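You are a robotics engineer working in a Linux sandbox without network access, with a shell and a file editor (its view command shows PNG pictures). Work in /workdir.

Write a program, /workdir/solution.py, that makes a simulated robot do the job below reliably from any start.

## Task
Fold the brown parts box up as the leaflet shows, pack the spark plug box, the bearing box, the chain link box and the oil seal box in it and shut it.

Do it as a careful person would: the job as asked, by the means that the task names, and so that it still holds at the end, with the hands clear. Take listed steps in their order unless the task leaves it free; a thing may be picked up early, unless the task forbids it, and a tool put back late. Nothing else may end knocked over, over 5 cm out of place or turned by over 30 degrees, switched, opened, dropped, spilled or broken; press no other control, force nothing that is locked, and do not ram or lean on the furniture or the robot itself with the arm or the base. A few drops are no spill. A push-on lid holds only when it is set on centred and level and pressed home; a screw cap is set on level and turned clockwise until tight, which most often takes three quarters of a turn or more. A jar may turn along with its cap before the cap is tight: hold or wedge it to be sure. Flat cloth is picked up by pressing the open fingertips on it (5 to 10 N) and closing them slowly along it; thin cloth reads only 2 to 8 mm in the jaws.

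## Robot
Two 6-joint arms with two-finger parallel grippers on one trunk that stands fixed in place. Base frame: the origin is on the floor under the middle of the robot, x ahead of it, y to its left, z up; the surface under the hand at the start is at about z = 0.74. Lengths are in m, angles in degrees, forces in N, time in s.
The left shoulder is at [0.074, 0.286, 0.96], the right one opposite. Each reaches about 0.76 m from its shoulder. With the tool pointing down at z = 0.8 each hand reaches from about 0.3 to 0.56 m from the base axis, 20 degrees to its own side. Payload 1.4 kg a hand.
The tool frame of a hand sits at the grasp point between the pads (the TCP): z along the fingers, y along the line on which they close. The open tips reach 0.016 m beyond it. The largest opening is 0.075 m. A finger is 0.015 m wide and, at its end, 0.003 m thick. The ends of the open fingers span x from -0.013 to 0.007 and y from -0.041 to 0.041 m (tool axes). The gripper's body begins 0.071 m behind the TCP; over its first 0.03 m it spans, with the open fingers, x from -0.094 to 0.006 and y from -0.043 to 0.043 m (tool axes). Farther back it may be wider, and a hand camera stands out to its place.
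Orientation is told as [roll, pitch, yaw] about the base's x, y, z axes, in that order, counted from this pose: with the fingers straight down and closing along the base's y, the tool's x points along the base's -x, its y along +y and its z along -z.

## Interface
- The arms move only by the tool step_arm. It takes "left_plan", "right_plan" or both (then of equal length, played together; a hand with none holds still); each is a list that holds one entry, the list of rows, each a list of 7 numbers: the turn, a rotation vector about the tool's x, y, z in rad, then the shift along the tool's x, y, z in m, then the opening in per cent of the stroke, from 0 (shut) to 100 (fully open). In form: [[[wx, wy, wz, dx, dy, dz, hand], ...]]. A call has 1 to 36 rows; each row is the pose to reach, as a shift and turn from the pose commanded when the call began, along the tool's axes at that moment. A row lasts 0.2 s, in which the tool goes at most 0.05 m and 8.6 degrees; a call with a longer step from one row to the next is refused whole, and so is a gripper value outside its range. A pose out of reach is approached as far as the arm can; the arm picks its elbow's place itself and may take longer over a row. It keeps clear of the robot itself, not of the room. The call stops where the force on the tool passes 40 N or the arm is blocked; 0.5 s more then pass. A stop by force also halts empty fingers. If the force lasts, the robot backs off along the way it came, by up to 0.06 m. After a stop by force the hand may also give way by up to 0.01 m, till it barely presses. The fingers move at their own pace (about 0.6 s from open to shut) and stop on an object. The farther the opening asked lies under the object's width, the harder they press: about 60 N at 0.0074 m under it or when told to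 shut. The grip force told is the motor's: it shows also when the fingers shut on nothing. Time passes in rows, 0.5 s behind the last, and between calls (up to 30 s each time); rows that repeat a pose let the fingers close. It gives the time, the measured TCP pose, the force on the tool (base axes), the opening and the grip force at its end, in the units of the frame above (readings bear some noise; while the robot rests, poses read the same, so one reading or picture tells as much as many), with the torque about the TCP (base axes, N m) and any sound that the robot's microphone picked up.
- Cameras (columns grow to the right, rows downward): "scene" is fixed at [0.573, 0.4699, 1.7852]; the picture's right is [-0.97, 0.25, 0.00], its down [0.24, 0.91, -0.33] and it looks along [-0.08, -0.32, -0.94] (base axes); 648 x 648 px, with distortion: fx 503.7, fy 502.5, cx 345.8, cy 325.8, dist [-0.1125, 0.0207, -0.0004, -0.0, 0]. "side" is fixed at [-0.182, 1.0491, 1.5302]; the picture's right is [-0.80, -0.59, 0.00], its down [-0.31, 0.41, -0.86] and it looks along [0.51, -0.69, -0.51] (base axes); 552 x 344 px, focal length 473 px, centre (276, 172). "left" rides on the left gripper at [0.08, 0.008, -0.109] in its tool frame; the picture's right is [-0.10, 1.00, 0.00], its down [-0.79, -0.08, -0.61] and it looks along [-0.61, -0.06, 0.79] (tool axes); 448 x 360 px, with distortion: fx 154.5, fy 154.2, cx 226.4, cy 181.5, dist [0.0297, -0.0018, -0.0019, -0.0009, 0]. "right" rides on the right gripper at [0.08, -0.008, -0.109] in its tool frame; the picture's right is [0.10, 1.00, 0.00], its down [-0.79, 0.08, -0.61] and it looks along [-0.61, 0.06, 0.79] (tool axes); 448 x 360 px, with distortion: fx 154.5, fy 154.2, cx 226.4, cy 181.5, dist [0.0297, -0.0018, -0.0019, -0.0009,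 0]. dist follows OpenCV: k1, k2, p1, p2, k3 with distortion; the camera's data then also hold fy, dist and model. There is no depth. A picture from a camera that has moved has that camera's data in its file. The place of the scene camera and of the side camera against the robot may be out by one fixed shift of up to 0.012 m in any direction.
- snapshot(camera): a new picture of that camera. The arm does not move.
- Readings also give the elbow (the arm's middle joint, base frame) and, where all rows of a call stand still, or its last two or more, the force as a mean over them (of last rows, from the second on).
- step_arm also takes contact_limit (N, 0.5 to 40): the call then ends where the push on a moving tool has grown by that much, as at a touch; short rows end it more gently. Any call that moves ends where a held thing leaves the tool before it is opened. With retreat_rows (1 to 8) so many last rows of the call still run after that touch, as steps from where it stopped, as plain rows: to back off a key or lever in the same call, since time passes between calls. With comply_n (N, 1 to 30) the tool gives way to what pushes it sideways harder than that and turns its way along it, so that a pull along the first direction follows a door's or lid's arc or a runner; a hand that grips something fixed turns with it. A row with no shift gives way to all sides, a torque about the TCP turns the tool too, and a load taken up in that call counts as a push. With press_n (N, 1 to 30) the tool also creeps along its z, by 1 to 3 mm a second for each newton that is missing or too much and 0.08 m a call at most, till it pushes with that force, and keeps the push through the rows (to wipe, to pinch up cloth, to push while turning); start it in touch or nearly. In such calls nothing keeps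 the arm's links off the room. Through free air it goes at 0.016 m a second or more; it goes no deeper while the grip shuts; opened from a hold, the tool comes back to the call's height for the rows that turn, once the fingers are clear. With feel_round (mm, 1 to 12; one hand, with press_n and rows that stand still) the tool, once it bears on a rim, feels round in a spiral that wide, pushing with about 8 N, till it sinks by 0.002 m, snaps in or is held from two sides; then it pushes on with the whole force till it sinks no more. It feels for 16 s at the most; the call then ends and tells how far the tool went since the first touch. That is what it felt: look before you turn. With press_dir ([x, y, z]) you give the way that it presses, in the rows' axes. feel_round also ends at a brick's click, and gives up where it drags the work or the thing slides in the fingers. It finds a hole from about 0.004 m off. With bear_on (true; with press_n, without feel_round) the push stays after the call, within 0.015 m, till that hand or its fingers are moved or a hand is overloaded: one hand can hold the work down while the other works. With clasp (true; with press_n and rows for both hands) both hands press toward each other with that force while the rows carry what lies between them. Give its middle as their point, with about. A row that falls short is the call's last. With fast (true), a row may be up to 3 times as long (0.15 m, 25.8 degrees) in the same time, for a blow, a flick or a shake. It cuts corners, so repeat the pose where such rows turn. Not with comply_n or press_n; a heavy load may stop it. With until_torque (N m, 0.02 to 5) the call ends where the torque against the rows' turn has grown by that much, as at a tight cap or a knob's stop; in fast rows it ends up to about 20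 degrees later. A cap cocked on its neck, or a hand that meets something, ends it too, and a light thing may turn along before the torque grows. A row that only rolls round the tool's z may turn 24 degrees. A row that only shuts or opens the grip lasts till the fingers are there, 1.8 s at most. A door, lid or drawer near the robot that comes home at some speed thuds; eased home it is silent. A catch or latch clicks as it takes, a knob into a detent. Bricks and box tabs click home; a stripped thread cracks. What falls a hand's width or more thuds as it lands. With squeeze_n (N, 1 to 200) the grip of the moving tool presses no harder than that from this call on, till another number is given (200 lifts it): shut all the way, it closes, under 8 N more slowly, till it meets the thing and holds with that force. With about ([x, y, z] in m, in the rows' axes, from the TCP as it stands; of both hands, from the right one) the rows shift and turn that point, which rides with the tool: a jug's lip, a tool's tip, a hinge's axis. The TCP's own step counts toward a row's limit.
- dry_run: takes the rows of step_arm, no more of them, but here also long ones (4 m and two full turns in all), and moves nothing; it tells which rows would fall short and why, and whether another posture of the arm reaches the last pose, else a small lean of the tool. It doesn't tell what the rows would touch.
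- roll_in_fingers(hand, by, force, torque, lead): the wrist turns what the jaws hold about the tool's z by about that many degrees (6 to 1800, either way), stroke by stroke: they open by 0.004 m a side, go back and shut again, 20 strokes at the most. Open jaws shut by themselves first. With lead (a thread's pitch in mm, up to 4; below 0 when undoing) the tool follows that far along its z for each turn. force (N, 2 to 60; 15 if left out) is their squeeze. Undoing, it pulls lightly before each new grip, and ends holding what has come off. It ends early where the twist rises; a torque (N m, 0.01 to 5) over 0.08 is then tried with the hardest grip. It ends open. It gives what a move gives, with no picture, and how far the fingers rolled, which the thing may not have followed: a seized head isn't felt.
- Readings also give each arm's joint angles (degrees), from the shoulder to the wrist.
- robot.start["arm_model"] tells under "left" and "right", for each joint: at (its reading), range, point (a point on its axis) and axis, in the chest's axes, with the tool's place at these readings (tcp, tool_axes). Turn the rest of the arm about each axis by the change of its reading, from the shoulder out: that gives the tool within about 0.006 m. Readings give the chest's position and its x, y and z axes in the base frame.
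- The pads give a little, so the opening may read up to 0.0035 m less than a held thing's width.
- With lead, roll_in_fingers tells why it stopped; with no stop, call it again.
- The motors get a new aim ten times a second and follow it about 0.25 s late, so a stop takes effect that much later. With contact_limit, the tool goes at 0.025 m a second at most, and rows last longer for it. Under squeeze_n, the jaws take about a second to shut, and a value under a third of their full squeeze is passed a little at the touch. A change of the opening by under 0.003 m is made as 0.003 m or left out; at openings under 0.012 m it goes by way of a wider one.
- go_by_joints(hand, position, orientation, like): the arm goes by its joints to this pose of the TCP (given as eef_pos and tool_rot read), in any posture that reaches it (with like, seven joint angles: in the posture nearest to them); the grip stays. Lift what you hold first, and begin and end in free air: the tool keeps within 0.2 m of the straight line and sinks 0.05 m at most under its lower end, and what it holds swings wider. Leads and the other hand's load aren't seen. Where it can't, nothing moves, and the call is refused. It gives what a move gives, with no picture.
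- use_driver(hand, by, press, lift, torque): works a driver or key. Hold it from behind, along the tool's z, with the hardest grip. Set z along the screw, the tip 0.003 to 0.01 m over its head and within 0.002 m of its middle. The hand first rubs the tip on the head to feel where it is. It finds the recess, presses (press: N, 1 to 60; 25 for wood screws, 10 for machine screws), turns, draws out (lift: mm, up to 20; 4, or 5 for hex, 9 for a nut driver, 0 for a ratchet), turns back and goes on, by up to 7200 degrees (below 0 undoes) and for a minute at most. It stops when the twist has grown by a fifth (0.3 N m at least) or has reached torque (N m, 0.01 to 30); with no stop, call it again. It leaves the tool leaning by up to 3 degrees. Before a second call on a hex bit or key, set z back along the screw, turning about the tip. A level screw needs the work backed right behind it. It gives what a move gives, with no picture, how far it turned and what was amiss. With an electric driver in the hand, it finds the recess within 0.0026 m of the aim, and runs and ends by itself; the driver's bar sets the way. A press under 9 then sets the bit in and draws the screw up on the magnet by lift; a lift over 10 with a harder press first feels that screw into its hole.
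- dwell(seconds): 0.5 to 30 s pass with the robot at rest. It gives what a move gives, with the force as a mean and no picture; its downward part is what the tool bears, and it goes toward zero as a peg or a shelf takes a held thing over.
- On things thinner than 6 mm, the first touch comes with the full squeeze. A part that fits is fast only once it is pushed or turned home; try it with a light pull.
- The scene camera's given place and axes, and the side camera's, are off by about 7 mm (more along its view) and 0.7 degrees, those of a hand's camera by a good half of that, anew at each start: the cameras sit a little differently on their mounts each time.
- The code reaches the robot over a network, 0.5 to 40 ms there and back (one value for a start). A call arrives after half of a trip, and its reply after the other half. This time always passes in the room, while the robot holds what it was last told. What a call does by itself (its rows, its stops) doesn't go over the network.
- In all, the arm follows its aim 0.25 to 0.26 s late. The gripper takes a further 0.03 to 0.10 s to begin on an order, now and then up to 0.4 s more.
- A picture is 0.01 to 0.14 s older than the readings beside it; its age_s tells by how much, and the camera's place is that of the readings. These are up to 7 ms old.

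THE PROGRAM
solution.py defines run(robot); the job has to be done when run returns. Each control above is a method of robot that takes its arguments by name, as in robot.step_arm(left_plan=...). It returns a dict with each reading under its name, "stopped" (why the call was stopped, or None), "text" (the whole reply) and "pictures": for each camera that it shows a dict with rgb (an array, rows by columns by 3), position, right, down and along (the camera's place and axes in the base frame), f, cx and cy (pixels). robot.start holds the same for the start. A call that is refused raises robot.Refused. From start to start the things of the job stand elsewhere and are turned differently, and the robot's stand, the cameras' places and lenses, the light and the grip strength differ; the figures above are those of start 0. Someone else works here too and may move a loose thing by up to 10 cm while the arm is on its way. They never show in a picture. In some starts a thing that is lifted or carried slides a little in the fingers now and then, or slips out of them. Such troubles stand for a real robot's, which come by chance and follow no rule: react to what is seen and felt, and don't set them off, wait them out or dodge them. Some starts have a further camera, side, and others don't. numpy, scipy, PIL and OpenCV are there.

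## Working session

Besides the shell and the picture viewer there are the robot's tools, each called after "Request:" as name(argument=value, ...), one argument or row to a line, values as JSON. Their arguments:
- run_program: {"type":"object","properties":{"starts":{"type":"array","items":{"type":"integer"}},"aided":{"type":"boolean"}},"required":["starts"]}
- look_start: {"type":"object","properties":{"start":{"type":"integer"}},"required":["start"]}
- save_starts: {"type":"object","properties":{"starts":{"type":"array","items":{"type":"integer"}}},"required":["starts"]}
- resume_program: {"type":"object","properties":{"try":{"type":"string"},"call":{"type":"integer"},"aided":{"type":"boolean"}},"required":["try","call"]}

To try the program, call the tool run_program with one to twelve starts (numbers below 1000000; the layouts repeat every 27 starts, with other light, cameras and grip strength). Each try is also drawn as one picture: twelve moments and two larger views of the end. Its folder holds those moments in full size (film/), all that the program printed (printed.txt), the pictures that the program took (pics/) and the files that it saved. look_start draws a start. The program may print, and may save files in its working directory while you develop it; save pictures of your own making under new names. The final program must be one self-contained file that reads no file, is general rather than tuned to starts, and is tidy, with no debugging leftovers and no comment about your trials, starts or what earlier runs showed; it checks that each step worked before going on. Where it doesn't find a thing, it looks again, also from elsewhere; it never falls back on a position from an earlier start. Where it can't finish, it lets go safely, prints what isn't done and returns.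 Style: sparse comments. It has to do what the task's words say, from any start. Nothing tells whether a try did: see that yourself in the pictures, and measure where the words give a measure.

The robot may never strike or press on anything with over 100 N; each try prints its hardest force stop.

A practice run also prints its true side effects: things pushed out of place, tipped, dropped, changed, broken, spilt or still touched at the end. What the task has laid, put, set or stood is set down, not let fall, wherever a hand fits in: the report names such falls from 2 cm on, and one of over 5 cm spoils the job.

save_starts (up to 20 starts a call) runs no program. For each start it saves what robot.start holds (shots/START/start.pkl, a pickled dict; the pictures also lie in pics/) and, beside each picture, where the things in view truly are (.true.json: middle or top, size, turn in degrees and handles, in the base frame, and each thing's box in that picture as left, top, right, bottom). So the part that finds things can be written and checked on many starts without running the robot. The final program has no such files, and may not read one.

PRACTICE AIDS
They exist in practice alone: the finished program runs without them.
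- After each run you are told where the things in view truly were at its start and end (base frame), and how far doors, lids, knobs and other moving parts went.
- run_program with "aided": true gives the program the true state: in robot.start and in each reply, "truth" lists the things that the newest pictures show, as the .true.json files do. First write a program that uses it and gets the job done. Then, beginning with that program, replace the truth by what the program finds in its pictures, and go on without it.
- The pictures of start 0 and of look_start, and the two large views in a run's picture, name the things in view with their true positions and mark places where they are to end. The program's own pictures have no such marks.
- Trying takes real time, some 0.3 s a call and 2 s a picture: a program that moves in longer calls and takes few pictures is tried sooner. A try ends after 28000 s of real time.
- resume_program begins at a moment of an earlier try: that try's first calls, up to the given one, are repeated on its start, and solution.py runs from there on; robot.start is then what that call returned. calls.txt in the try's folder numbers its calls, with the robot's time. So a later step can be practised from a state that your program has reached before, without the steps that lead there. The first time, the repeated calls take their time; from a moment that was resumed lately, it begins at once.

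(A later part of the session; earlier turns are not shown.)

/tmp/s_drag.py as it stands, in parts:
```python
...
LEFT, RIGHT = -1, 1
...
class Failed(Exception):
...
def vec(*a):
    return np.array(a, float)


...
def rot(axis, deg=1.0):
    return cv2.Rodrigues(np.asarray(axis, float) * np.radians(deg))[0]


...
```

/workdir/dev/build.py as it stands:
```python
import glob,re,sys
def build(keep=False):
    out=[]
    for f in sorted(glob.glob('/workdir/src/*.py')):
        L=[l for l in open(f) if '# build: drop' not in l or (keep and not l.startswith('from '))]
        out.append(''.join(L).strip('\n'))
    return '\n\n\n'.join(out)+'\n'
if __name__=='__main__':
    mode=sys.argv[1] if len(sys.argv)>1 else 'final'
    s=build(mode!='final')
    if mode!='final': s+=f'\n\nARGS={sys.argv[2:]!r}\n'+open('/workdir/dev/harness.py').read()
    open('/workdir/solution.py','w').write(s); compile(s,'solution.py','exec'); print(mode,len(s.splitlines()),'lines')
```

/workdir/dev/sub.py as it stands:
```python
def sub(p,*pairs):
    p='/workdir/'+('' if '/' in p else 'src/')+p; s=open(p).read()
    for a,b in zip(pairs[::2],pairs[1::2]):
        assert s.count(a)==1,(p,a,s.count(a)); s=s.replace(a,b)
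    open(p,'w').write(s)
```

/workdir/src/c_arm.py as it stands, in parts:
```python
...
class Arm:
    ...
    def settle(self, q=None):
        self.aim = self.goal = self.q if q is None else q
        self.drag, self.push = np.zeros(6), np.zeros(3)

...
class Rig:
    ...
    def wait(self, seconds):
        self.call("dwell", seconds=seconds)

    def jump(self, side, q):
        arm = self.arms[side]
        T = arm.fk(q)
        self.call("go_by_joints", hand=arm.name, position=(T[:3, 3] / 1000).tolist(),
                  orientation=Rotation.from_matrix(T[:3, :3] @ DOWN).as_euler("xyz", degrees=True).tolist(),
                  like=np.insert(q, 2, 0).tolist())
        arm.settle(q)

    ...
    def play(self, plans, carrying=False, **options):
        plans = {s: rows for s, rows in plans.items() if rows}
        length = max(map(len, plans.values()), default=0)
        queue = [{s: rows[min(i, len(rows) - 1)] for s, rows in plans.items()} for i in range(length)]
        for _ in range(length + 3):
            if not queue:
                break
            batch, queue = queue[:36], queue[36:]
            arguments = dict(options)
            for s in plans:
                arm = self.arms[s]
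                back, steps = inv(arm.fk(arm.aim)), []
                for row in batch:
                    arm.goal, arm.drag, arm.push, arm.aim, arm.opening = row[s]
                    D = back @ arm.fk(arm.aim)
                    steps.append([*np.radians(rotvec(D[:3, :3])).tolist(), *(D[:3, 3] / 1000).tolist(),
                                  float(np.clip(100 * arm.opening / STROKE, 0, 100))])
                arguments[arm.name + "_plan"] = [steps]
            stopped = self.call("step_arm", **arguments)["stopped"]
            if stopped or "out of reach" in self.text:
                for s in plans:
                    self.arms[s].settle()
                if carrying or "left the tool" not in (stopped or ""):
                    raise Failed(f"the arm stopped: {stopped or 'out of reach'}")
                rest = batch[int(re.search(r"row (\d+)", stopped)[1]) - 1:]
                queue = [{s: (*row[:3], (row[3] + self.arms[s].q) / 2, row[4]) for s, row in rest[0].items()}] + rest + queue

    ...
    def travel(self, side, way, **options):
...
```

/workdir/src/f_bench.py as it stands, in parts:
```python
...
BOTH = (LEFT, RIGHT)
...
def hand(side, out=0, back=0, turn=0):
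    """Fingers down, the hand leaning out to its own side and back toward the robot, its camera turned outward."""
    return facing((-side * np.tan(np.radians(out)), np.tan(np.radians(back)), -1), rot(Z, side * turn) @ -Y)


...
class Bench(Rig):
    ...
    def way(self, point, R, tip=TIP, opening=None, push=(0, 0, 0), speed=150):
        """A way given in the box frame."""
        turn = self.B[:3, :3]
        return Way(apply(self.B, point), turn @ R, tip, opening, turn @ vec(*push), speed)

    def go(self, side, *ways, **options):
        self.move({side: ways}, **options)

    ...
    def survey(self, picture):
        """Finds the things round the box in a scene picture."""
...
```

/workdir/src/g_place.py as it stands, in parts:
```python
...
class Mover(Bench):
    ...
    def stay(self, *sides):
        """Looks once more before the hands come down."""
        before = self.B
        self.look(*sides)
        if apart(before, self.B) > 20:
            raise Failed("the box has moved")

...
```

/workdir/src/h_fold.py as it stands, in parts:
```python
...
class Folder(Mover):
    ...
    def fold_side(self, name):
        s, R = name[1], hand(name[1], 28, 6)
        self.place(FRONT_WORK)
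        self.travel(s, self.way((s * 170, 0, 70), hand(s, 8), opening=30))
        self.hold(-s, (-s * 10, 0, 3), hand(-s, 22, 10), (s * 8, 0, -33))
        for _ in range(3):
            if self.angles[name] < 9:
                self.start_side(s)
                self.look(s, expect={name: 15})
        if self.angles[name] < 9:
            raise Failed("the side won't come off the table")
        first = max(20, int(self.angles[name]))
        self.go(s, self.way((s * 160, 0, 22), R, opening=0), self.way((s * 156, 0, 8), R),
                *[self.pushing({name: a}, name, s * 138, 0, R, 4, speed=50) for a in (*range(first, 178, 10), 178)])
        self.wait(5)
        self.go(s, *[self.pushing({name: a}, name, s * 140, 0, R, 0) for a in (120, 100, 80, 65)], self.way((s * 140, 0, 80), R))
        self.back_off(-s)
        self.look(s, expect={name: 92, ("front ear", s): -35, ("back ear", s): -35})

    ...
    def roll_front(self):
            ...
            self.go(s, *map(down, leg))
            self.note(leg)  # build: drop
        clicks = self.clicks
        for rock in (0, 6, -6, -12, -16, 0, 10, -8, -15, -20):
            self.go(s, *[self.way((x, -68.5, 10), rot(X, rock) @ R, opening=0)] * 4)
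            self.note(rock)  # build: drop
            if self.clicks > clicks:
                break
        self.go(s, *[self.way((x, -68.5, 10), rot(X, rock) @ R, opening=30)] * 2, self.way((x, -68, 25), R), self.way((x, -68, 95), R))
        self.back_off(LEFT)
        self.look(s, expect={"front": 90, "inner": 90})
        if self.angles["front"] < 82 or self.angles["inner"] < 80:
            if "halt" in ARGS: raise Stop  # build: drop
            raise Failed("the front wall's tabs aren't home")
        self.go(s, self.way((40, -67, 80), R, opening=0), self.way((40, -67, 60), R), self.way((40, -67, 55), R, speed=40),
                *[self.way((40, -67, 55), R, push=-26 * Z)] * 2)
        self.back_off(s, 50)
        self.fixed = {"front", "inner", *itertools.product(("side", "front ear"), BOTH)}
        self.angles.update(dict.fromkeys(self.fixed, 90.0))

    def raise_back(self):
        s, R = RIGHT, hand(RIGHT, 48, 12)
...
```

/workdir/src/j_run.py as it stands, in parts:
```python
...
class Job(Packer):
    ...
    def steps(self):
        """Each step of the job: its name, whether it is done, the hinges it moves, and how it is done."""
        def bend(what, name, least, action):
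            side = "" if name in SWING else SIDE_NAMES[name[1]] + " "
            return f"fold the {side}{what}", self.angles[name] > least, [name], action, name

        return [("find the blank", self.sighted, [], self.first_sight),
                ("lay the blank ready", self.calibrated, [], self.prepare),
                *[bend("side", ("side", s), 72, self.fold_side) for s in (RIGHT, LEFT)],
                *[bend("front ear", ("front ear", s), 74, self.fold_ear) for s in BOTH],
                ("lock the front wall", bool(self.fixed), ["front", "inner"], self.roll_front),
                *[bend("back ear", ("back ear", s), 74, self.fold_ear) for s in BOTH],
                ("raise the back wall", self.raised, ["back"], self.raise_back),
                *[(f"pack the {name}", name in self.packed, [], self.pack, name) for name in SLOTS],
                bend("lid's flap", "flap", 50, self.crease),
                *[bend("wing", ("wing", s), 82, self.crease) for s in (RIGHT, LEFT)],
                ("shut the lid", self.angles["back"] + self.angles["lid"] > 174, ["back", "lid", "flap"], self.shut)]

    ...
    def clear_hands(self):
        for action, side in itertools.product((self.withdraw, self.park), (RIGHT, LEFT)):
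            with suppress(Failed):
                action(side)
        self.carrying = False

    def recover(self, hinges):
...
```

Request:
run_program(
  starts=[2,12,23,19],
  aided=true,
)

```text
start 2: the program ran to its end; ended at 482 s after 285 calls; force stops 0; side effects: none; picture: runs/064_start2/film.png
truly, at the start (base frame, m): brown parts box middle [0.522, 0.152, 0.741], turned 30.0 degrees; spark plug box middle [0.427, -0.219, 0.76], turned -25.0 degrees; brown parts box inside top [0.521, 0.153, 0.743], turned 30.0 degrees; bearing box middle [0.504, -0.255, 0.758], turned -25.0 degrees; chain link box middle [0.477, -0.114, 0.758], turned -25.0 degrees; oil seal box middle [0.554, -0.15, 0.757], turned -25.0 degrees; brown parts box left back ear middle [0.367, 0.174, 0.741], turned to 0.0 degrees (shut 90.0, open 0.0); brown parts box left side middle [0.416, 0.09, 0.741], turned to 0.0 degrees (shut 90.0, open 0.0); order board middle [0.493, -0.185, 0.744], turned -25.0 degrees; brown parts box left lid wing middle [0.329, 0.262, 0.741], turned to 0.0 degrees (shut 90.0, open 0.0); brown parts box left front ear middle [0.465, 0.006, 0.741], turned to -0.0 degrees (shut 90.0, open 0.0); brown parts box back wall middle [0.473, 0.236, 0.741], turned to -0.0 degrees (shut 90.0, open 0.0); brown parts box lid middle [0.426, 0.315, 0.741], turned to 0.0 degrees (shut 90.0, open 0.0); brown parts box front wall middle [0.57, 0.068, 0.741], turned to -0.0 degrees (shut 90.0, open 0.0); brown parts box wall top middle [0.585, 0.043, 0.741], turned to -0.0 degrees (shut 90.0, open 0.0); brown parts box inner wall middle [0.599, 0.018, 0.741], turned to -0.0 degrees (shut 90.0, open 0.0)
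truly, at the end (base frame, m): brown parts box middle [0.496, 0.167, 0.742], turned -100.0 degrees; spark plug box middle [0.427, -0.219, 0.76], turned -25.0 degrees; brown parts box inside top [0.498, 0.166, 0.743], turned -100.0 degrees; bearing box middle [0.504, -0.255, 0.758], turned -25.0 degrees; chain link box middle [0.477, -0.114, 0.758], turned -25.0 degrees; oil seal box middle [0.554, -0.15, 0.757], turned -25.0 degrees; brown parts box inner wall middle [0.344, 0.193, 0.744], turned to 1.4 degrees (shut 90.0, open 0.0); brown parts box left front ear middle [0.434, 0.246, 0.767], turned to 78.1 degrees (shut 90.0, open 0.0); brown parts box wall top middle [0.372, 0.188, 0.742], turned to 1.3 degrees (shut 90.0, open 0.0); brown parts box front wall middle [0.4, 0.183, 0.742], turned to 0.9 degrees (shut 90.0, open 0.0); brown parts box right front ear middle [0.399, 0.106, 0.77], turned to 54.2 degrees (shut 90.0, open 0.0); brown parts box left side middle [0.512, 0.261, 0.767], turned to 90.8 degrees (shut 90.0, open 0.0); order board middle [0.493, -0.185, 0.744], turned -25.0 degrees; brown parts box right side middle [0.479, 0.068, 0.767], turned to 82.9 degrees (shut 90.0, open 0.0); brown parts box left back ear middle [0.603, 0.266, 0.767], turned to -43.2 degrees (shut 90.0, open 0.0)
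truly, parts that move: brown parts box left back ear turns from 90 (shut) to 0 (open) degrees: 0 at the start, -78.9 to 0 on the way, -43.2 at the end; brown parts box left side turns from 90 (shut) to 0 (open) degrees: 0 at the start, 0 to 161.3 on the way, 90.8 at the end; brown parts box left lid wing turns from 90 (shut) to 0 (open) degrees: 0 at the start, 0 to 0.1 on the way, 0.1 at the end; brown parts box left front ear turns from 90 (shut) to 0 (open) degrees: -0 at the start, -78.9 to 139 on the way, 78.1 at the end; brown parts box back wall turns from 90 (shut) to 0 (open) degrees: -0 at the start, -1.3 to 4.5 on the way, -0.2 at the end; brown parts box lid turns from 90 (shut) to 0 (open) degrees: 0 at the start, -0.1 to 0.1 on the way, -0.1 at the end; brown parts box front wall turns from 90 (shut) to 0 (open) degrees: -0 at the start, -0.3 to 6.5 on the way, 0.9 at the end; brown parts box wall top turns from 90 (shut) to 0 (open) degrees: -0 at the start, -0 to 9.5 on the way, 1.3 at the end
lock the front wall: the front wall stays flat
lock the front wall: the front wall stays flat
lock the front wall: the front wall stays flat
lock the front wall: the front wall stays flat

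start 12: the program ran to its end; ended at 530 s after 359 calls; force stops 0; side effects: none; picture: runs/064_start12/film.png
truly, at the start (base frame, m): brown parts box middle [0.408, 0.23, 0.741], turned -157.0 degrees; spark plug box middle [0.458, -0.211, 0.76], turned 156.0 degrees; brown parts box inside top [0.408, 0.229, 0.743], turned -157.0 degrees; bearing box middle [0.38, -0.176, 0.758], turned 156.0 degrees; chain link box middle [0.411, -0.317, 0.758], turned 156.0 degrees; oil seal box middle [0.333, -0.282, 0.757], turned 156.0 degrees; brown parts box right back ear middle [0.333, 0.094, 0.741], turned to 0.0 degrees (shut 90.0, open 0.0); brown parts box right lid wing middle [0.38, 0.01, 0.741], turned to 0.0 degrees (shut 90.0, open 0.0); order board middle [0.393, -0.246, 0.744], turned 156.0 degrees; brown parts box right side middle [0.295, 0.183, 0.741], turned to 0.0 degrees (shut 90.0, open 0.0); brown parts box back wall middle [0.446, 0.141, 0.741], turned to -0.0 degrees (shut 90.0, open 0.0); brown parts box lid middle [0.481, 0.056, 0.741], turned to 0.0 degrees (shut 90.0, open 0.0); brown parts box right front ear middle [0.257, 0.272, 0.741], turned to -0.0 degrees (shut 90.0, open 0.0); brown parts box lid flap middle [0.515, -0.025, 0.741], turned to 0.0 degrees (shut 90.0, open 0.0); brown parts box front wall middle [0.37, 0.32, 0.741], turned to -0.0 degrees (shut 90.0, open 0.0); brown parts box left lid wing middle [0.585, 0.096, 0.741], turned to 0.0 degrees (shut 90.0, open 0.0)
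truly, at the end (base frame, m): brown parts box middle [0.463, 0.107, 0.742], turned -91.0 degrees; spark plug box middle [0.458, -0.211, 0.76], turned 156.0 degrees; brown parts box inside top [0.465, 0.107, 0.743], turned -91.0 degrees; bearing box middle [0.38, -0.176, 0.758], turned 156.0 degrees; chain link box middle [0.411, -0.317, 0.758], turned 156.0 degrees; oil seal box middle [0.333, -0.282, 0.757], turned 156.0 degrees; order board middle [0.393, -0.246, 0.744], turned 156.0 degrees; brown parts box left front ear middle [0.392, 0.176, 0.768], turned to 82.3 degrees (shut 90.0, open 0.0); brown parts box inner wall middle [0.331, 0.109, 0.783], turned to 8.8 degrees (shut 90.0, open 0.0); brown parts box left side middle [0.465, 0.204, 0.767], turned to 88.8 degrees (shut 90.0, open 0.0); brown parts box wall top middle [0.34, 0.109, 0.756], turned to 50.1 degrees (shut 90.0, open 0.0); brown parts box front wall middle [0.367, 0.108, 0.747], turned to 12.7 degrees (shut 90.0, open 0.0); brown parts box left back ear middle [0.555, 0.221, 0.767], turned to -41.9 degrees (shut 90.0, open 0.0); brown parts box right front ear middle [0.376, 0.031, 0.77], turned to 53.2 degrees (shut 90.0, open 0.0); brown parts box right side middle [0.462, 0.007, 0.767], turned to 81.4 degrees (shut 90.0, open 0.0)
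truly, parts that move: brown parts box right back ear turns from 90 (shut) to 0 (open) degrees: 0 at the start, -77.8 to 0.1 on the way, -33.6 at the end; brown parts box right lid wing turns from 90 (shut) to 0 (open) degrees: 0 at the start, 0 to 0 on the way, 0 at the end; brown parts box right side turns from 90 (shut) to 0 (open) degrees: 0 at the start, 0 to 160.7 on the way, 81.4 at the end; brown parts box back wall turns from 90 (shut) to 0 (open) degrees: -0 at the start, -3 to 5.5 on the way, 0 at the end; brown parts box lid turns from 90 (shut) to 0 (open) degrees: 0 at the start, 0 to 2.8 on the way, 2.8 at the end; brown parts box right front ear turns from 90 (shut) to 0 (open) degrees: -0 at the start, -77.8 to 149 on the way, 53.2 at the end; brown parts box lid flap turns from 90 (shut) to 0 (open) degrees: 0 at the start, 0 to 0 on the way, 0 at the end; brown parts box front wall turns from 90 (shut) to 0 (open) degrees: -0 at the start, -0 to 90.5 on the way, 12.7 at the end
lock the front wall: the arm stopped: out of reach
lock the front wall: the arm stopped: out of reach
lock the front wall: the box isn't seen
lock the front wall: the front wall's tabs aren't home

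start 23: the program ran to its end; ended at 495 s after 342 calls; force stops 4, the hardest at 64 N; side effects: none; picture: runs/064_start23/film.png
truly, at the start (base frame, m): brown parts box middle [0.458, 0.084, 0.741], turned -102.0 degrees; spark plug box middle [0.504, -0.324, 0.76], turned 45.0 degrees; brown parts box inside top [0.46, 0.084, 0.743], turned -102.0 degrees; bearing box middle [0.564, -0.264, 0.758], turned 45.0 degrees; chain link box middle [0.422, -0.242, 0.758], turned 45.0 degrees; oil seal box middle [0.482, -0.182, 0.757], turned 45.0 degrees; brown parts box right front ear middle [0.338, -0.015, 0.741], turned to -0.0 degrees (shut 90.0, open 0.0); brown parts box inner wall middle [0.307, 0.116, 0.741], turned to -0.0 degrees (shut 90.0, open 0.0); brown parts box wall top middle [0.335, 0.11, 0.741], turned to -0.0 degrees (shut 90.0, open 0.0); brown parts box front wall middle [0.363, 0.104, 0.741], turned to -0.0 degrees (shut 90.0, open 0.0); brown parts box right side middle [0.434, -0.035, 0.741], turned to 0.0 degrees (shut 90.0, open 0.0); brown parts box left front ear middle [0.388, 0.224, 0.741], turned to -0.0 degrees (shut 90.0, open 0.0); brown parts box right back ear middle [0.528, -0.055, 0.741], turned to 0.0 degrees (shut 90.0, open 0.0); brown parts box left side middle [0.483, 0.204, 0.741], turned to 0.0 degrees (shut 90.0, open 0.0); brown parts box back wall middle [0.554, 0.064, 0.741], turned to -0.0 degrees (shut 90.0, open 0.0); order board middle [0.495, -0.251, 0.744], turned 45.0 degrees
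truly, at the end (base frame, m): brown parts box middle [0.525, 0.025, 0.741], turned -87.0 degrees; spark plug box middle [0.504, -0.324, 0.76], turned 45.0 degrees; brown parts box inside top [0.527, 0.026, 0.743], turned -87.0 degrees; bearing box middle [0.564, -0.264, 0.758], turned 45.0 degrees; chain link box middle [0.422, -0.242, 0.758], turned 45.0 degrees; oil seal box middle [0.494, -0.24, 0.757], turned 47.0 degrees; order board middle [0.495, -0.251, 0.744], turned 45.0 degrees; brown parts box left front ear middle [0.453, 0.089, 0.767], turned to 89.6 degrees (shut 90.0, open 0.0); brown parts box left side middle [0.52, 0.122, 0.767], turned to 90.5 degrees (shut 90.0, open 0.0); brown parts box right front ear middle [0.461, -0.045, 0.767], turned to 89.6 degrees (shut 90.0, open 0.0); brown parts box wall top middle [0.457, 0.022, 0.793], turned to 88.3 degrees (shut 90.0, open 0.0); brown parts box front wall middle [0.453, 0.022, 0.767], turned to 89.4 degrees (shut 90.0, open 0.0); brown parts box inner wall middle [0.461, 0.022, 0.768], turned to 90.9 degrees (shut 90.0, open 0.0)
truly, parts that move: brown parts box right front ear turns from 90 (shut) to 0 (open) degrees: -0 at the start, -78.5 to 97.7 on the way, 89.6 at the end; brown parts box inner wall turns from 90 (shut) to 0 (open) degrees: -0 at the start, -0 to 110.1 on the way, 90.9 at the end; brown parts box wall top turns from 90 (shut) to 0 (open) degrees: -0 at the start, -0 to 98.2 on the way, 88.3 at the end; brown parts box front wall turns from 90 (shut) to 0 (open) degrees: -0 at the start, -0 to 90.9 on the way, 89.4 at the end; brown parts box right side turns from 90 (shut) to 0 (open) degrees: 0 at the start, 0 to 160.9 on the way, 90.5 at the end; brown parts box left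 front ear turns from 90 (shut) to 0 (open) degrees: -0 at the start, -78.9 to 140 on the way, 89.6 at the end; brown parts box right back ear turns from 90 (shut) to 0 (open) degrees: 0 at the start, -78.5 to 0 on the way, -42.8 at the end; brown parts box left side turns from 90 (shut) to 0 (open) degrees: 0 at the start, 0 to 161.2 on the way, 90.5 at the end
lock the front wall: the arm stopped: stopped in row 1 (left hand): the force on the tool passed its limit at 62 N (the readings are from after the stop); the commanded pose is now the measured one
lock the front wall: the arm stopped: stopped in row 15 (right hand): the force on the tool passed its limit at 40 N (the readings are from after the stop); the commanded pose is now the measured one
lock the front wall: the arm stopped: stopped in row 1 (left hand): the force on the tool passed its limit at 64 N (the readings are from after the stop); the commanded pose is now the measured one
lock the front wall: the arm stopped: stopped in row 1 (left hand): the force on the tool passed its limit at 52 N (the readings are from after the stop); the commanded pose is now the measured one

start 19: the program ran to its end; ended at 464 s after 312 calls; force stops 1, the hardest at 54 N; side effects: none; picture: runs/064_start19/film.png
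truly, at the start (base frame, m): brown parts box middle [0.424, 0.046, 0.741], turned -104.0 degrees; spark plug box middle [0.445, -0.265, 0.76], turned -101.0 degrees; brown parts box inside top [0.426, 0.045, 0.743], turned -104.0 degrees; bearing box middle [0.43, -0.349, 0.758], turned -101.0 degrees; chain link box middle [0.559, -0.286, 0.758], turned -101.0 degrees; oil seal box middle [0.544, -0.37, 0.757], turned -101.0 degrees; brown parts box inner wall middle [0.274, 0.083, 0.741], turned to -0.0 degrees (shut 90.0, open 0.0); brown parts box wall top middle [0.302, 0.076, 0.741], turned to -0.0 degrees (shut 90.0, open 0.0); brown parts box front wall middle [0.33, 0.069, 0.741], turned to -0.0 degrees (shut 90.0, open 0.0); brown parts box right front ear middle [0.3, -0.049, 0.741], turned to -0.0 degrees (shut 90.0, open 0.0); brown parts box right side middle [0.395, -0.073, 0.741], turned to 0.0 degrees (shut 90.0, open 0.0); brown parts box left front ear middle [0.359, 0.188, 0.741], turned to -0.0 degrees (shut 90.0, open 0.0); brown parts box left side middle [0.454, 0.164, 0.741], turned to 0.0 degrees (shut 90.0, open 0.0); brown parts box back wall middle [0.519, 0.022, 0.741], turned to -0.0 degrees (shut 90.0, open 0.0); brown parts box right back ear middle [0.489, -0.096, 0.741], turned to 0.0 degrees (shut 90.0, open 0.0); brown parts box left back ear middle [0.548, 0.141, 0.741], turned to 0.0 degrees (shut 90.0, open 0.0)
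truly, at the end (base frame, m): brown parts box middle [0.374, 0.004, 0.742], turned -90.0 degrees; spark plug box middle [0.445, -0.265, 0.76], turned -101.0 degrees; brown parts box inside top [0.376, 0.004, 0.743], turned -90.0 degrees; bearing box middle [0.43, -0.349, 0.758], turned -101.0 degrees; chain link box middle [0.559, -0.286, 0.758], turned -101.0 degrees; oil seal box middle [0.544, -0.37, 0.757], turned -101.0 degrees; brown parts box left side middle [0.374, 0.1, 0.767], turned to 90.9 degrees (shut 90.0, open 0.0); brown parts box left front ear middle [0.306, 0.071, 0.767], turned to 89.6 degrees (shut 90.0, open 0.0); order board middle [0.494, -0.32, 0.744], turned -101.0 degrees; brown parts box right side middle [0.374, -0.092, 0.767], turned to 90.9 degrees (shut 90.0, open 0.0); brown parts box wall top middle [0.306, 0.004, 0.793], turned to 88.1 degrees (shut 90.0, open 0.0); brown parts box left back ear middle [0.471, 0.097, 0.767], turned to 4.8 degrees (shut 90.0, open 0.0); brown parts box right back ear middle [0.463, -0.112, 0.767], turned to -43.5 degrees (shut 90.0, open 0.0); brown parts box front wall middle [0.302, 0.004, 0.767], turned to 89.4 degrees (shut 90.0, open 0.0); brown parts box inner wall middle [0.31, 0.004, 0.768], turned to 91.1 degrees (shut 90.0, open 0.0)
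truly, parts that move: brown parts box inner wall turns from 90 (shut) to 0 (open) degrees: -0 at the start, -0 to 110.8 on the way, 91.1 at the end; brown parts box wall top turns from 90 (shut) to 0 (open) degrees: -0 at the start, -0 to 98.2 on the way, 88.1 at the end; brown parts box front wall turns from 90 (shut) to 0 (open) degrees: -0 at the start, -0 to 90.6 on the way, 89.4 at the end; brown parts box right front ear turns from 90 (shut) to 0 (open) degrees: -0 at the start, -78.9 to 147 on the way, 89.6 at the end; brown parts box right side turns from 90 (shut) to 0 (open) degrees: 0 at the start, 0 to 161.7 on the way, 90.9 at the end; brown parts box left front ear turns from 90 (shut) to 0 (open) degrees: -0 at the start, -78.3 to 144.5 on the way, 89.6 at the end; brown parts box left side turns from 90 (shut) to 0 (open) degrees: 0 at the start, 0 to 160.9 on the way, 90.9 at the end; brown parts box back wall turns from 90 (shut) to 0 (open) degrees: -0 at the start, -1.2 to 6.6 on the way, 0 at the end
lock the front wall: the arm stopped: stopped in row 1 (left hand): the force on the tool passed its limit at 54 N (the readings are from after the stop); the commanded pose is now the measured one
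```

```bash
cd /workdir; for s in 2 23; do echo == $s; grep -v "<\|calibrate\|stay" runs/064_start$s/log.txt | sed 's/ m [0-9].*//' | cut -c1-200 | head -64; done
```

```text
== 2
0 t=0 cpu=1 FIND THE BLANK
 3 first_sight box(545,144,30) err(16,-18,0.5)
  calib [ 0.5 -1.8  2.3 -1.9  1.  -1.1] [ 3. -3.  0.] [-0.1 -0.5  0.4  0.7  1.5  2. ] [ 3.  1. -3.] box(524,150,30) err(1,-3,-0.1) items 4
19 t=35 cpu=6 LAY THE BLANK READY
   place [ 475.  124. -100.] 2.7s
   lean off 24 right 9
 35 drag box(469,179,5) err(2,-2,-0.0)
   place [ 475.  124. -100.] 3.0s
 51 drag box(394,154,-26) err(2,-1,0.1)
   place [ 475.  124. -100.] 1.9s
 67 drag box(374,139,-47) err(3,0,-0.3)
   place [ 475.  124. -100.] 1.9s
 84 drag box(430,137,-77) err(3,2,-0.2)
   place [ 475.  124. -100.] 1.9s
 97 drag box(461,132,-91) err(2,2,-0.7)
  calib [ 0.7 -0.4 -0.3 -0.7  0.4 -1.4] [-2.  3. -1.] [ 0.4  0.3 -0.1  0.1  2.   3. ] [ 2. -3.  1.] box(461,133,-91) err(1,2,-1.1) items 4
131 t=177 cpu=36 FOLD THE RIGHT SIDE
 141 fold_side box(461,133,-91) err(1,2,0.0) Rs=15/16
 147 fold_side box(461,133,-91) err(1,2,-0.2) Rs=93/93 Rfe=-43/-42 Rbe=-42/-42
147 t=215 cpu=39 FOLD THE LEFT SIDE
 157 fold_side box(462,134,-91) err(1,2,-0.1) Ls=15/15 Rs=95/93 Rfe=-43/-42 Rbe=-42/-42
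 163 fold_side box(462,134,-91) err(1,2,-1.0) Ls=93/94 Lfe=-43/-43 Lbe=-42/-43 Rs=96/93 Rfe=-43/-42 Rbe=-43/-42
163 t=249 cpu=43 FOLD THE LEFT FRONT EAR
 174 fold_ear box(471,138,-94) err(1,3,-0.6) Ls=91/92 Lfe=75/79 Lbe=-42 Rs=96/93 Rfe=-42/-42 Rbe=-43/-42
174 t=272 cpu=45 FOLD THE RIGHT FRONT EAR
 185 fold_ear box(490,130,-84) err(1,3,-0.2) Ls=92/92 Lfe=75/79 Lbe=-43/-43 Rs=96/94 Rfe=92/94 Rbe=-43
185 t=294 cpu=47 LOCK THE FRONT WALL
   lean off 189 right 21
   lean off 190 right 16
   lean off 193 right 16
   lean off 194 right 19
 197 tip_over box(497,139,-84) err(2,3,-0.5) front=5/0 Ls=92/91 Lfe=77/78 Lbe=-45 Rs=95/83 Rfe=92/54 Rbe=-43/-43
 202 inspect box(497,140,-84) err(2,2,-0.6) front=5/0 Ls=91/91 Lfe=77/78 Lbe=-45/-43 Rs=95 Rfe=92/54 Rbe=-43
 208 inspect box(497,139,-83) err(2,3,-0.5) front=3/0 Ls=91/91 Lfe=77/78 Lbe=-45/-43 Rs=95/83 Rfe=93/54 Rbe=-44/-43
208 t=338 cpu=52 LOCK THE FRONT WALL
   place [ 475.  116. -100.] 1.9s
   lean off 211 right 14
   lean off 212 right 9
 217 shift box(486,126,-99) err(1,2,-0.9) front=3/-0 Ls=91/91 Lfe=78/78 Lbe=-44 Rs=94/87 Rfe=93/54 Rbe=-44/-33
   lean off 220 right 12
   lean off 225 right 11
 228 tip_over box(492,139,-99) err(1,2,-0.8) Ls=93/91 Lfe=77/78 Lbe=-45 Rs=93/83 Rfe=93/54 Rbe=-44/-43
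 233 inspect box(492,140,-99) err(1,2,-0.9) front=4/0 Ls=91/91 Lfe=77/78 Lbe=-45/-43 Rs=93/83 Rfe=93/54 Rbe=-44
 239 inspect box(492,139,-99) err(1,2,-0.8) front=3/0 Ls=91/91 Lfe=77/78 Lbe=-44/-43 Rs=92/83 Rfe=93/54 Rbe=-45/-43
239 t=392 cpu=59 LOCK THE FRONT WALL
   lean off 242 right 14
   lean off 243 right 11
   lean off 246 right 11
   lean off 247 right 14
 250 tip_over box(497,152,-99) err(1,2,-0.3) Ls=93/91 Lfe=77/78 Lbe=-45 Rs=91/82 Rfe=93/54 Rbe=-45/-43
 255 inspect box(497,153,-99) err(1,2,-0.4) front=4/1 Ls=91/91 Lfe=77/78 Lbe=-45/-43 Rs=91/82 Rfe=93/54 Rbe=-45
 261 inspect box(497,152,-99) err(1,3,-0.3) front=4/1 inner=-3/1 Ls=91/91 Lfe=77/78 Lbe=-44/-43 Rs=89/82 Rfe=93/54 Rbe=-45/-43
261 t=435 cpu=64 LOCK THE FRONT WALL
   lean off 264 right 12
   lean off 265 right 14
   lean off 268 right 14
   lean off 269 right 16
 272 tip_over box(499,165,-100) err(1,3,-0.3) front=7/1 inner=-3/1 Ls=92/91 Lfe=78/78 Lbe=-44 Rs=85/83 Rfe=94/54 Rbe=-44/-44
 277 inspect box(499,165,-100) err(1,3,-0.3) front=5/1 inner=-3/1 Ls=91/91 Lfe=77/78 Lbe=-44/-43 Rs=85/83 Rfe=94/54 Rbe=-45
 283 inspect box(499,165,-100) err(1,3,-0.3) front=5/1 inner=-3/1 Ls=91/91 Lfe=78/78 Lbe=-43/-43 Rs=85/83 Rfe=94/54 Rbe=-45/-44
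END 285 t=482 undone ['lock the front wall']
== 23
0 t=0 cpu=1 FIND THE BLANK
 3 first_sight box(472,85,-102) err(-4,14,0.4)
  calib [ 0.7 -2.3  1.7 -4.2  0.7  0.2] [-3.  0. -4.] [ 0.   0.3  0.2 -0.1  1.6 -3.4] [5. 0. 3.] box(468,82,-102) err(-1,10,-0.4) items 4
19 t=35 cpu=6 LAY THE BLANK READY
   place [460.  60. -90.] 1.6s
 30 drag box(468,62,-95) err(1,9,-0.7)
  calib [ 1.6 -0.3  0.8 -5.2  0.8  0.2] [-5.  4.  6.] [ 0.  -0.1  0.5 -0.   1.8 -3. ] [ 5. -3.  1.] box(468,59,-95) err(4,9,-1.3) items 4
64 t=104 cpu=17 FOLD THE RIGHT SIDE
 74 fold_side box(468,58,-95) err(5,9,-1.0) Rs=15/19
 80 fold_side box(468,59,-95) err(5,9,-1.2) Rs=92/93 Rfe=-44/-43 Rbe=-43/-43
80 t=141 cpu=20 FOLD THE LEFT SIDE
 90 fold_side box(468,59,-95) err(5,9,-1.1) Ls=15/15 Rs=92/93 Rfe=-44/-43 Rbe=-44/-43
 96 fold_side box(468,59,-95) err(5,10,-1.0) Ls=92/93 Lfe=-42/-43 Lbe=-40/-43 Rs=94/93 Rfe=-44/-43 Rbe=-44/-43
96 t=175 cpu=22 FOLD THE LEFT FRONT EAR
 107 fold_ear box(477,61,-98) err(5,10,-0.4) Ls=91/92 Lfe=78/79 Lbe=-41 Rs=96/93 Rfe=-43/-43 Rbe=-44/-43
107 t=197 cpu=24 FOLD THE RIGHT FRONT EAR
 118 fold_ear box(492,51,-90) err(5,8,-0.4) Ls=92/92 Lfe=78/79 Lbe=-41/-43 Rs=97/94 Rfe=93/94 Rbe=-44
118 t=220 cpu=25 LOCK THE FRONT WALL
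 130 tip_over box(500,57,-90) err(7,9,-1.1) front=14/18 Ls=90/85 Lfe=79/79 Lbe=-43 Rs=96/86 Rfe=94/71 Rbe=-45/-43
   gap 19 call 165
   # 165 ['heard: click, click'] [array([-1.,  3., 34.]), array([-14.,  -7.,   8.])]
   gap 19 call 168
   # 168 ['stopped in row 1 (left hand): the force on the tool passed its limit at 62 N (the readings are from after the stop); the commanded pose is now the measured one'] [array([-6.,  4., 12.]), ar
!! lock the front wall: the arm stopped: stopped in row 1 (left hand): the force on the tool passed its limit at 62 N (the readings are from after the stop); the commanded pose is now the measured one
 175 inspect box(505,51,-88) err(7,9,-0.9) front=99/90 inner=0/90 Ls=89/90 Lfe=79/90 Lbe=-43/-43 Rs=94/90 Rfe=94/90 Rbe=-45
   # 176 ['left hand out of reach, approached as far as the arm can: row 11 (row 11: joint 4 at its end (1 is at the shoulder); short by 0.008 m and 1.0 degrees)'] [array([-12.,   4.,  -4.]), array([-
 180 inspect box(506,51,-88) err(7,9,-0.9) front=99/90 inner=-1/90 Ls=89/90 Lfe=79/90 Lbe=-43/-43 Rs=94/90 Rfe=94/90 Rbe=-45
 186 inspect box(505,51,-88) err(7,9,-0.8) front=88/90 inner=90/90 Ls=90/90 Lfe=79/90 Lbe=-42/-43 Rs=94/90 Rfe=94/90 Rbe=-45/-43
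186 t=310 cpu=32 LOCK THE FRONT WALL
   # 187 ['stopped in row 15 (right hand): the force on the tool passed its limit at 40 N (the readings are from after the stop); the commanded pose is now the measured one'] [array([-1.,  0.,  1.]), 
!! lock the front wall: the arm stopped: stopped in row 15 (right hand): the force on the tool passed its limit at 40 N (the readings are from after the stop); the commanded pose is now the measured o
 192 inspect box(527,53,-86) err(7,9,-1.0) front=87/90 inner=90/90 Ls=89/90 Lfe=79/90 Lbe=-42/-43 Rs=94 Rfe=94/90 Rbe=-45
 198 inspect box(526,54,-86) err(7,8,-1.0) front=88/90 inner=90/90 Ls=90/90 Lfe=79/90 Lbe=-43/-43 Rs=94/90 Rfe=93/90 Rbe=-45/-43
198 t=338 cpu=36 LOCK THE FRONT WALL
   gap 16 call 230
   gap 11 call 233
   gap 19 call 236
   gap 19 call 242
   gap 10 call 245
   gap 10 call 248
   gap 10 call 251
   # 251 ['stopped in row 1 (left hand): the force on the tool passed its limit at 64 N (the readings are from after the stop); the commanded pose is now the measured one'] [array([ 5.,  1., 12.]), ar
!! lock the front wall: the arm stopped: stopped in row 1 (left hand): the force on the tool passed its limit at 64 N (the readings are from after the stop); the commanded pose is now the measured one
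   gap 14 call 252
   # 257 ["left hand out of reach, approached as far as the arm can: row 2 (row 2: the arm can't take that pose from this posture; short by 0.012 m and 1.0 degrees)"] [array([ 1., -1., -2.]), array([ 
 258 inspect box(528,34,-87) err(6,9,-0.3) front=87/90 inner=90/90 Ls=89/90 Lfe=79/90 Lbe=-43/-43 Rs=93/90 Rfe=93/90 Rbe=-45/-43
   # 264 ["right hand out of reach, approached as far as the arm can: row 2 (row 2: the arm can't take that pose from this posture; short by 0.011 m and 1.0 degrees)"] [array([ 4., -1.,  1.]), array([
 268 inspect box(528,34,-87) err(7,9,-0.3) front=88/90 inner=89/90 Ls=89/90 Lfe=79/90 Lbe=-43/-43 Rs=93/90 Rfe=93/90 Rbe=-45/-43
 274 inspect box(528,34,-87) err(7,8,-0.2) front=88/90 inner=90/90 Ls=90/90 Lfe=79/90 Lbe=-43/-43 Rs=94/90 Rfe=93/90 Rbe=-44/-43
274 t=421 cpu=43 LOCK THE FRONT WALL
   gap 16 call 306
   gap 13 call 309
   gap 19 call 312
   gap 19 call 318
   gap 10 call 321
   gap 7 call 324
   gap 9 call 327
   # 327 ['stopped in row 1 (left hand): the force on the tool passed its limit at 52 N (the readings are from after the stop); the commanded pose is now the measured one'] [array([ 4., -0., 10.]), ar
!! lock the front wall: the arm stopped: stopped in row 1 (left hand): the force on the tool passed its limit at 52 N (the readings are from after the stop); the commanded pose is now the measured one
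   gap 8 call 328
 334 inspect box(534,19,-88) err(7,9,-0.8) front=87/89 inner=89/90 Ls=89/90 Lfe=79/90 Lbe=-44 Rs=93/90 Rfe=93/90 Rbe=-44
 340 inspect box(534,19,-88) err(7,8,-0.7) front=88/89 inner=90/90 Ls=90/90 Lfe=79/90 Lbe=-44/-43 Rs=94/90 Rfe=93/90 Rbe=-44/-43
END 342 t=495 undone ['lock the front wall']
```

```bash
cd /workdir; sed -n '/^118 t=/,/^!! lock/p' runs/064_start23/log.txt | cut -c1-330 | sed 's/[LR]be=[-0-9/]* //g'; echo; sed -n '/LOCK THE/,$p' runs/064_start19/log.txt | sed 's/ m [0-9].*//; s/[LR]be=[-0-9/]* //g' | cut -c1-260 | tail -48
```

```text
118 t=220 cpu=25 LOCK THE FRONT WALL
 122 stay box(492,50,-90) err(6,8,-0.4) Ls=91/92 Lfe=78/79 Rs=96/94 Rfe=94/94 m 92 37 [0 0 2]
 130 tip_over box(500,57,-90) err(7,9,-1.1) front=14/18 Ls=90/85 Lfe=79/79 Rs=96/86 Rfe=94/71 m 62 38 [ 0  3 -2]
 134 stay box(499,57,-90) err(7,8,-1.0) front=15/18 Ls=90/85 Lfe=79/79 Rs=95/86 Rfe=94/71 m 50 32 [1 1 1]
 140 <88> Lfe=98 Rfe=98 inner=14 top=67 Ls=85 Rs=85 l[-43.  10.  -3.]F[-5. -3. 33.] r[ 52. -61.  60.]F[-0. -3.  5.]
 143 <(90, 105)> inner=12 top=95 l[-43.  10.  -3.]F[-3. -3. 33.] r[ 53. -56.  42.]F[-0. -2.  7.]
 146 <(120, 135)> inner=32 top=98 l[-43.  10.  -3.]F[-4. -2. 33.] r[ 51. -55.  22.]F[ 0. -0.  6.]
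 149 <(150, 160)> inner=57 top=97 l[-43.  10.  -2.]F[-3. -1. 34.] r[ 51. -63.  11.]F[-4.  8. -0.]
 152 <(170, 180)> inner=87 top=81 l[-43.  10.  -2.]F[-4. -2. 33.] r[ 51. -67.  11.]F[-4.  6.  3.]
 155 <0> inner=110 top=70 l[-43.  10.  -2.]F[-3.  0. 32.] r[ 54. -69.  10.]F[ 1. -4.  3.]
 158 <6> inner=110 top=68 l[-41.   9.  -3.]F[-4. -1. 32.] r[ 52. -71.  11.]F[-7. 13.  2.]
 161 <-6> inner=105 top=76 l[-41.  10.  -3.]F[-1.  2. 32.] r[ 56. -70.  10.]F[  6. -12.   2.]
 164 <-12> inner=102 top=78 l[-39.  13.  -1.]F[-2. -0. 33.] r[ 61. -65.  13.]F[ 11. -15.   5.]
   gap 19 call 165
   # 165 ['heard: click, click'] [array([-1.,  3., 34.]), array([-14.,  -7.,   8.])]
 167 <-16> back=3 inner=100 top=81 l[-39.  13.  -1.]F[-3. -1. 34.] r[ 62. -64.  15.]F[  7. -14.   8.]
   gap 19 call 168
   # 168 ['stopped in row 1 (left hand): the force on the tool passed its limit at 62 N (the readings are from after the stop); the commanded pose is now the measured one'] [array([-6.,  4., 12.]), array([10.,  5., -2.])]
!! lock the front wall: the arm stopped: stopped in row 1 (left hand): the force on the tool passed its limit at 62 N (the readings are from after the stop); the commanded pose is now the measured one

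 177 <-12> inner=101 back=2 top=79 l[-36.  15.  -3.]F[-1. -1. 29.] r[ 58. -64.  14.]F[  9. -13.   8.]
   gap 19 call 178
   # 178 ['heard: click, click'] [array([-1.,  2., 27.]), array([-7., -2., 12.])]
 180 <-16> inner=100 back=3 top=81 l[-36.  16.  -3.]F[-1. -1. 27.] r[ 58. -65.  16.]F[ 2. -7. 12.]
   gap 19 call 181
   # 181 ['stopped in row 1 (left hand): the force on the tool passed its limit at 54 N (the readings are from after the stop); the commanded pose is now the measured one'] [array([-8.,  5., 10.]), array([-0.,  1., -2.])]
!! lock the front wall: the arm stopped: stopped in row 1 (left hand): the force on the tool passed its limit at 54 N (the readings are from after the stop); the commanded pose is now the measured one
   gap 19 call 182
 188 inspect box(477,5,-93) err(-0,10,0.5) front=89/90 inner=88/90 Ls=93/91 Lfe=82/90 Rs=92/91 Rfe=84 Rbe=-41
 194 inspect box(477,5,-93) err(-1,10,0.5) front=89/90 inner=90/90 Ls=95/91 Lfe=82/90 Rs=92/91 Rfe=84 Rbe=-42/-44
194 t=318 cpu=33 LOCK THE FRONT WALL
 198 stay box(477,3,-92) err(1,10,0.8) front=89/90 inner=89/90 Ls=95/91 Lfe=82/90 Rs=92/91 Rfe=84/90 Rbe=-42/-44
 204 <88> inner=98 top=82 l[-30.  27.   5.]F[0. 3. 9.] r[ 56. -62.  58.]F[ 3. -5.  2.]
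 207 <(90, 105)> inner=98 top=82 l[-30.  27.   5.]F[0. 2. 8.] r[ 56. -52.  41.]F[-1. -0.  2.]
 210 <(120, 135)> inner=98 top=82 l[-30.  27.   5.]F[1. 2. 9.] r[ 58. -61.  20.]F[0. 0. 3.]
 213 <(150, 160)> inner=97 top=82 l[-30.  26.   5.]F[-0.  2.  9.] r[ 57. -65.  10.]F[-1.  4.  2.]
 216 <(170, 180)> inner=97 top=82 l[-30.  22.   5.]F[0. 1. 8.] r[ 53. -67.   9.]F[-2.  9. -2.]
 219 <0> inner=95 top=85 l[-28.  18.   5.]F[-0. -2.  8.] r[ 56. -72.  10.]F[ 2. -3. -0.]
 222 <6> inner=96 top=84 l[-26.  15.   8.]F[-3. -5. 13.] r[ 56. -78.  10.]F[-2.  9. -0.]
 225 <-6> inner=95 top=86 l[-27.  19.   5.]F[-0.  1. 11.] r[ 57. -69.  11.]F[ 4. -8. -1.]
 228 <-12> inner=93 back=3 l[-26.  25.   7.]F[-0.  3. 11.] r[ 57. -62.  14.]F[  5. -12.   7.]
   gap 17 call 229
 231 <-16> back=6 l[-27.  25.   8.]F[-1.  2. 14.] r[ 56. -63.  20.]F[  4. -13.  17.]
 234 <0> inner=97 top=84 l[-26.  15.   4.]F[ 1. -2.  8.] r[ 58. -74.  10.]F[ 0.  2. -4.]
 237 <10> inner=99 top=82 l[-23.  12.  14.]F[-1. -1. 18.] r[ 60. -78.  10.]F[-4.  9.  2.]
 240 <-8> inner=96 top=85 l[-26.  18.   5.]F[-0.  1. 11.] r[ 59. -68.  13.]F[  5. -11.   3.]
   gap 16 call 241
 243 <-15> back=5 l[-26.  20.   8.]F[-1.  0. 13.] r[ 57. -68.  19.]F[  5. -15.  16.]
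   gap 7 call 244
 246 <-20> back=7 l[-26.  20.   9.]F[-1.  1. 13.] r[ 57. -70.  22.]F[ -0. -14.  20.]
   gap 6 call 247
 250 roll_front box(477,-3,-90) err(1,11,0.5) front=90/90 inner=88/90 Ls=96/91 Lfe=83/90 Rs=91/91 Rfe=84/90 Rbe=-42/-44
252 t=368 cpu=35 FOLD THE LEFT BACK EAR
   place [385.  -4. -90.] 0.9s
 256 stay box(476,-3,-91) err(1,9,0.3) Rbe=-42/-44
 262 shift box(383,-1,-90) err(2,10,0.3) Rbe=-42/-44
 266 stay box(383,-1,-90) err(2,10,0.2) Rbe=-43/-44
 273 fold_ear box(383,-0,-90) err(2,10,0.2) Rbe=-43/-44
273 t=404 cpu=39 FOLD THE LEFT BACK EAR
 277 stay box(383,-0,-90) err(2,10,0.2) Rbe=-43/-44
 284 fold_ear box(383,0,-90) err(2,9,0.3) Rbe=-43/-44
284 t=420 cpu=40 FOLD THE LEFT BACK EAR
 288 stay box(383,0,-90) err(2,9,0.3) Rbe=-43/-44
 295 fold_ear box(383,1,-90) err(2,9,0.3) Rbe=-43/-44
295 t=436 cpu=41 FOLD THE LEFT BACK EAR
 299 stay box(384,1,-90) err(2,10,0.3) Rbe=-43/-44
 306 fold_ear box(384,2,-90) err(2,10,0.2) Rbe=-43/-44
END 312 t=464 undone ['fold the left back ear']
```

```bash
cd /workdir; PYTHONPATH=dev python - <<'E'
from sub import sub
sub('c_arm.py','''                for s in plans:
                    self.arms[s].settle()
''','''                for s in self.arms if "force" in (stopped or "") else plans:
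                    self.arms[s].settle()
''')
sub('h_fold.py','self.wait(5)','self.wait(1.5)','expect={name: 92, ("front ear", s)','expect={name: 86, ("front ear", s)',
'''        self.go(s, *[self.way((x, -68.5, 10), rot(X, rock) @ R, opening=30)] * 2, self.way((x, -68, 25), R), self.way((x, -68, 95), R))
''','''        self.go(s, *[self.way((x, -68.5, 10), R, opening=opening) for opening in (0, 0, 0, 30, 30)], self.way((x, -68, 95), R))
''','''            raise Failed("the front wall's tabs aren't home")
        self.go(s, self.way((40, -67, 80), R, opening=0), self.way((40, -67, 60), R), self.way((40, -67, 55), R, speed=40),
                *[self.way((40, -67, 55), R, push=-26 * Z)] * 2)
''','''            raise Failed("the front wall's tabs aren't home")

    def seat_front(self):
        s, R, top = RIGHT, hand(RIGHT, 16, 3, 90), vec(30, -67.5, 55)
        self.travel(s, self.way(top + 45 * Z, R, opening=0))
        self.stay(s)
        self.go(s, self.way(top + 6 * Z, R), self.way(top, R, speed=40), *[self.way(top, R, push=-24 * Z)] * 2)
''')
sub('j_run.py','''                ("lock the front wall", bool(self.fixed), ["front", "inner"], self.roll_front),
''','''                ("lock the front wall", self.angles["front"] > 82 and self.angles["inner"] > 80, ["front", "inner"], self.roll_front),
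                ("press the front wall home", bool(self.fixed), [], self.seat_front),
''','''            with suppress(Failed):
                self.survey(''','''            with suppress(Failed):
                for s in BOTH:
                    self.jump(s, self.arms[s].goal)
                self.survey(''')
E
python dev/build.py dev "stop=pack" notes halt ck=061_start23/ck_112
```

```text
dev 1790 lines
```

Request:
resume_program(
  try="061_start23",
  call=112,
  aided=true,
)

```text
start 23: the program ran to its end; ended at 270 s after 69 calls; force stops 0; side effects: none; picture: runs/065_start23/film.png
truly, at the start (base frame, m): brown parts box middle [0.458, 0.084, 0.741], turned -102.0 degrees; spark plug box middle [0.504, -0.324, 0.76], turned 45.0 degrees; brown parts box inside top [0.46, 0.084, 0.743], turned -102.0 degrees; bearing box middle [0.564, -0.264, 0.758], turned 45.0 degrees; chain link box middle [0.422, -0.242, 0.758], turned 45.0 degrees; oil seal box middle [0.482, -0.182, 0.757], turned 45.0 degrees; brown parts box right front ear middle [0.338, -0.015, 0.741], turned to -0.0 degrees (shut 90.0, open 0.0); brown parts box inner wall middle [0.307, 0.116, 0.741], turned to -0.0 degrees (shut 90.0, open 0.0); brown parts box wall top middle [0.335, 0.11, 0.741], turned to -0.0 degrees (shut 90.0, open 0.0); brown parts box front wall middle [0.363, 0.104, 0.741], turned to -0.0 degrees (shut 90.0, open 0.0); brown parts box right side middle [0.434, -0.035, 0.741], turned to 0.0 degrees (shut 90.0, open 0.0); brown parts box left front ear middle [0.388, 0.224, 0.741], turned to -0.0 degrees (shut 90.0, open 0.0); brown parts box right back ear middle [0.528, -0.055, 0.741], turned to 0.0 degrees (shut 90.0,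 open 0.0); brown parts box left side middle [0.483, 0.204, 0.741], turned to 0.0 degrees (shut 90.0, open 0.0); brown parts box back wall middle [0.554, 0.064, 0.741], turned to -0.0 degrees (shut 90.0, open 0.0); order board middle [0.495, -0.251, 0.744], turned 45.0 degrees
truly, at the end (base frame, m): brown parts box middle [0.468, 0.072, 0.742], turned -95.0 degrees; spark plug box middle [0.504, -0.324, 0.76], turned 45.0 degrees; brown parts box inside top [0.469, 0.071, 0.743], turned -95.0 degrees; bearing box middle [0.564, -0.264, 0.758], turned 45.0 degrees; chain link box middle [0.422, -0.242, 0.758], turned 45.0 degrees; oil seal box middle [0.482, -0.182, 0.757], turned 45.0 degrees; brown parts box inner wall middle [0.388, 0.079, 0.798], turned to 70.6 degrees (shut 90.0, open 0.0); brown parts box right front ear middle [0.389, 0.007, 0.771], turned to 81.7 degrees (shut 90.0, open 0.0); brown parts box wall top middle [0.365, 0.081, 0.785], turned to 35.1 degrees (shut 90.0, open 0.0); brown parts box left side middle [0.477, 0.171, 0.767], turned to 81.4 degrees (shut 90.0, open 0.0); brown parts box front wall middle [0.381, 0.08, 0.762], turned to 51.5 degrees (shut 90.0, open 0.0); brown parts box right side middle [0.458, -0.028, 0.767], turned to 81.7 degrees (shut 90.0, open 0.0); brown parts box left front ear middle [0.402, 0.15, 0.771], turned to 81.8 degrees (shut 90.0, open 0.0); brown parts box left back ear middle [0.57, 0.178, 0.764], turned to -33.5 degrees (shut 90.0, open 0.0); brown parts box back wall middle [0.565, 0.062, 0.742], turned to 0.0 degrees (shut 90.0, open 0.0); brown parts box right back ear middle [0.548, -0.053, 0.764], turned to -34.9 degrees (shut 90.0, open 0.0)
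truly, parts that move: brown parts box right front ear turns from 90 (shut) to 0 (open) degrees: -0 at the start, -0 to 105.6 on the way, 81.7 at the end; brown parts box inner wall turns from 90 (shut) to 0 (open) degrees: -0 at the start, -0 to 121.1 on the way, 70.6 at the end; brown parts box wall top turns from 90 (shut) to 0 (open) degrees: -0 at the start, -0 to 63.1 on the way, 35.1 at the end; brown parts box front wall turns from 90 (shut) to 0 (open) degrees: -0 at the start, -0 to 92.3 on the way, 51.5 at the end; brown parts box right side turns from 90 (shut) to 0 (open) degrees: 0 at the start, 0 to 90.7 on the way, 81.7 at the end; brown parts box left front ear turns from 90 (shut) to 0 (open) degrees: -0 at the start, -0 to 105.1 on the way, 81.8 at the end; brown parts box right back ear turns from 90 (shut) to 0 (open) degrees: 0 at the start, -35.2 to 0 on the way, -34.9 at the end; brown parts box left side turns from 90 (shut) to 0 (open) degrees: 0 at the start, 0 to 88.2 on the way, 81.4 at the end
```

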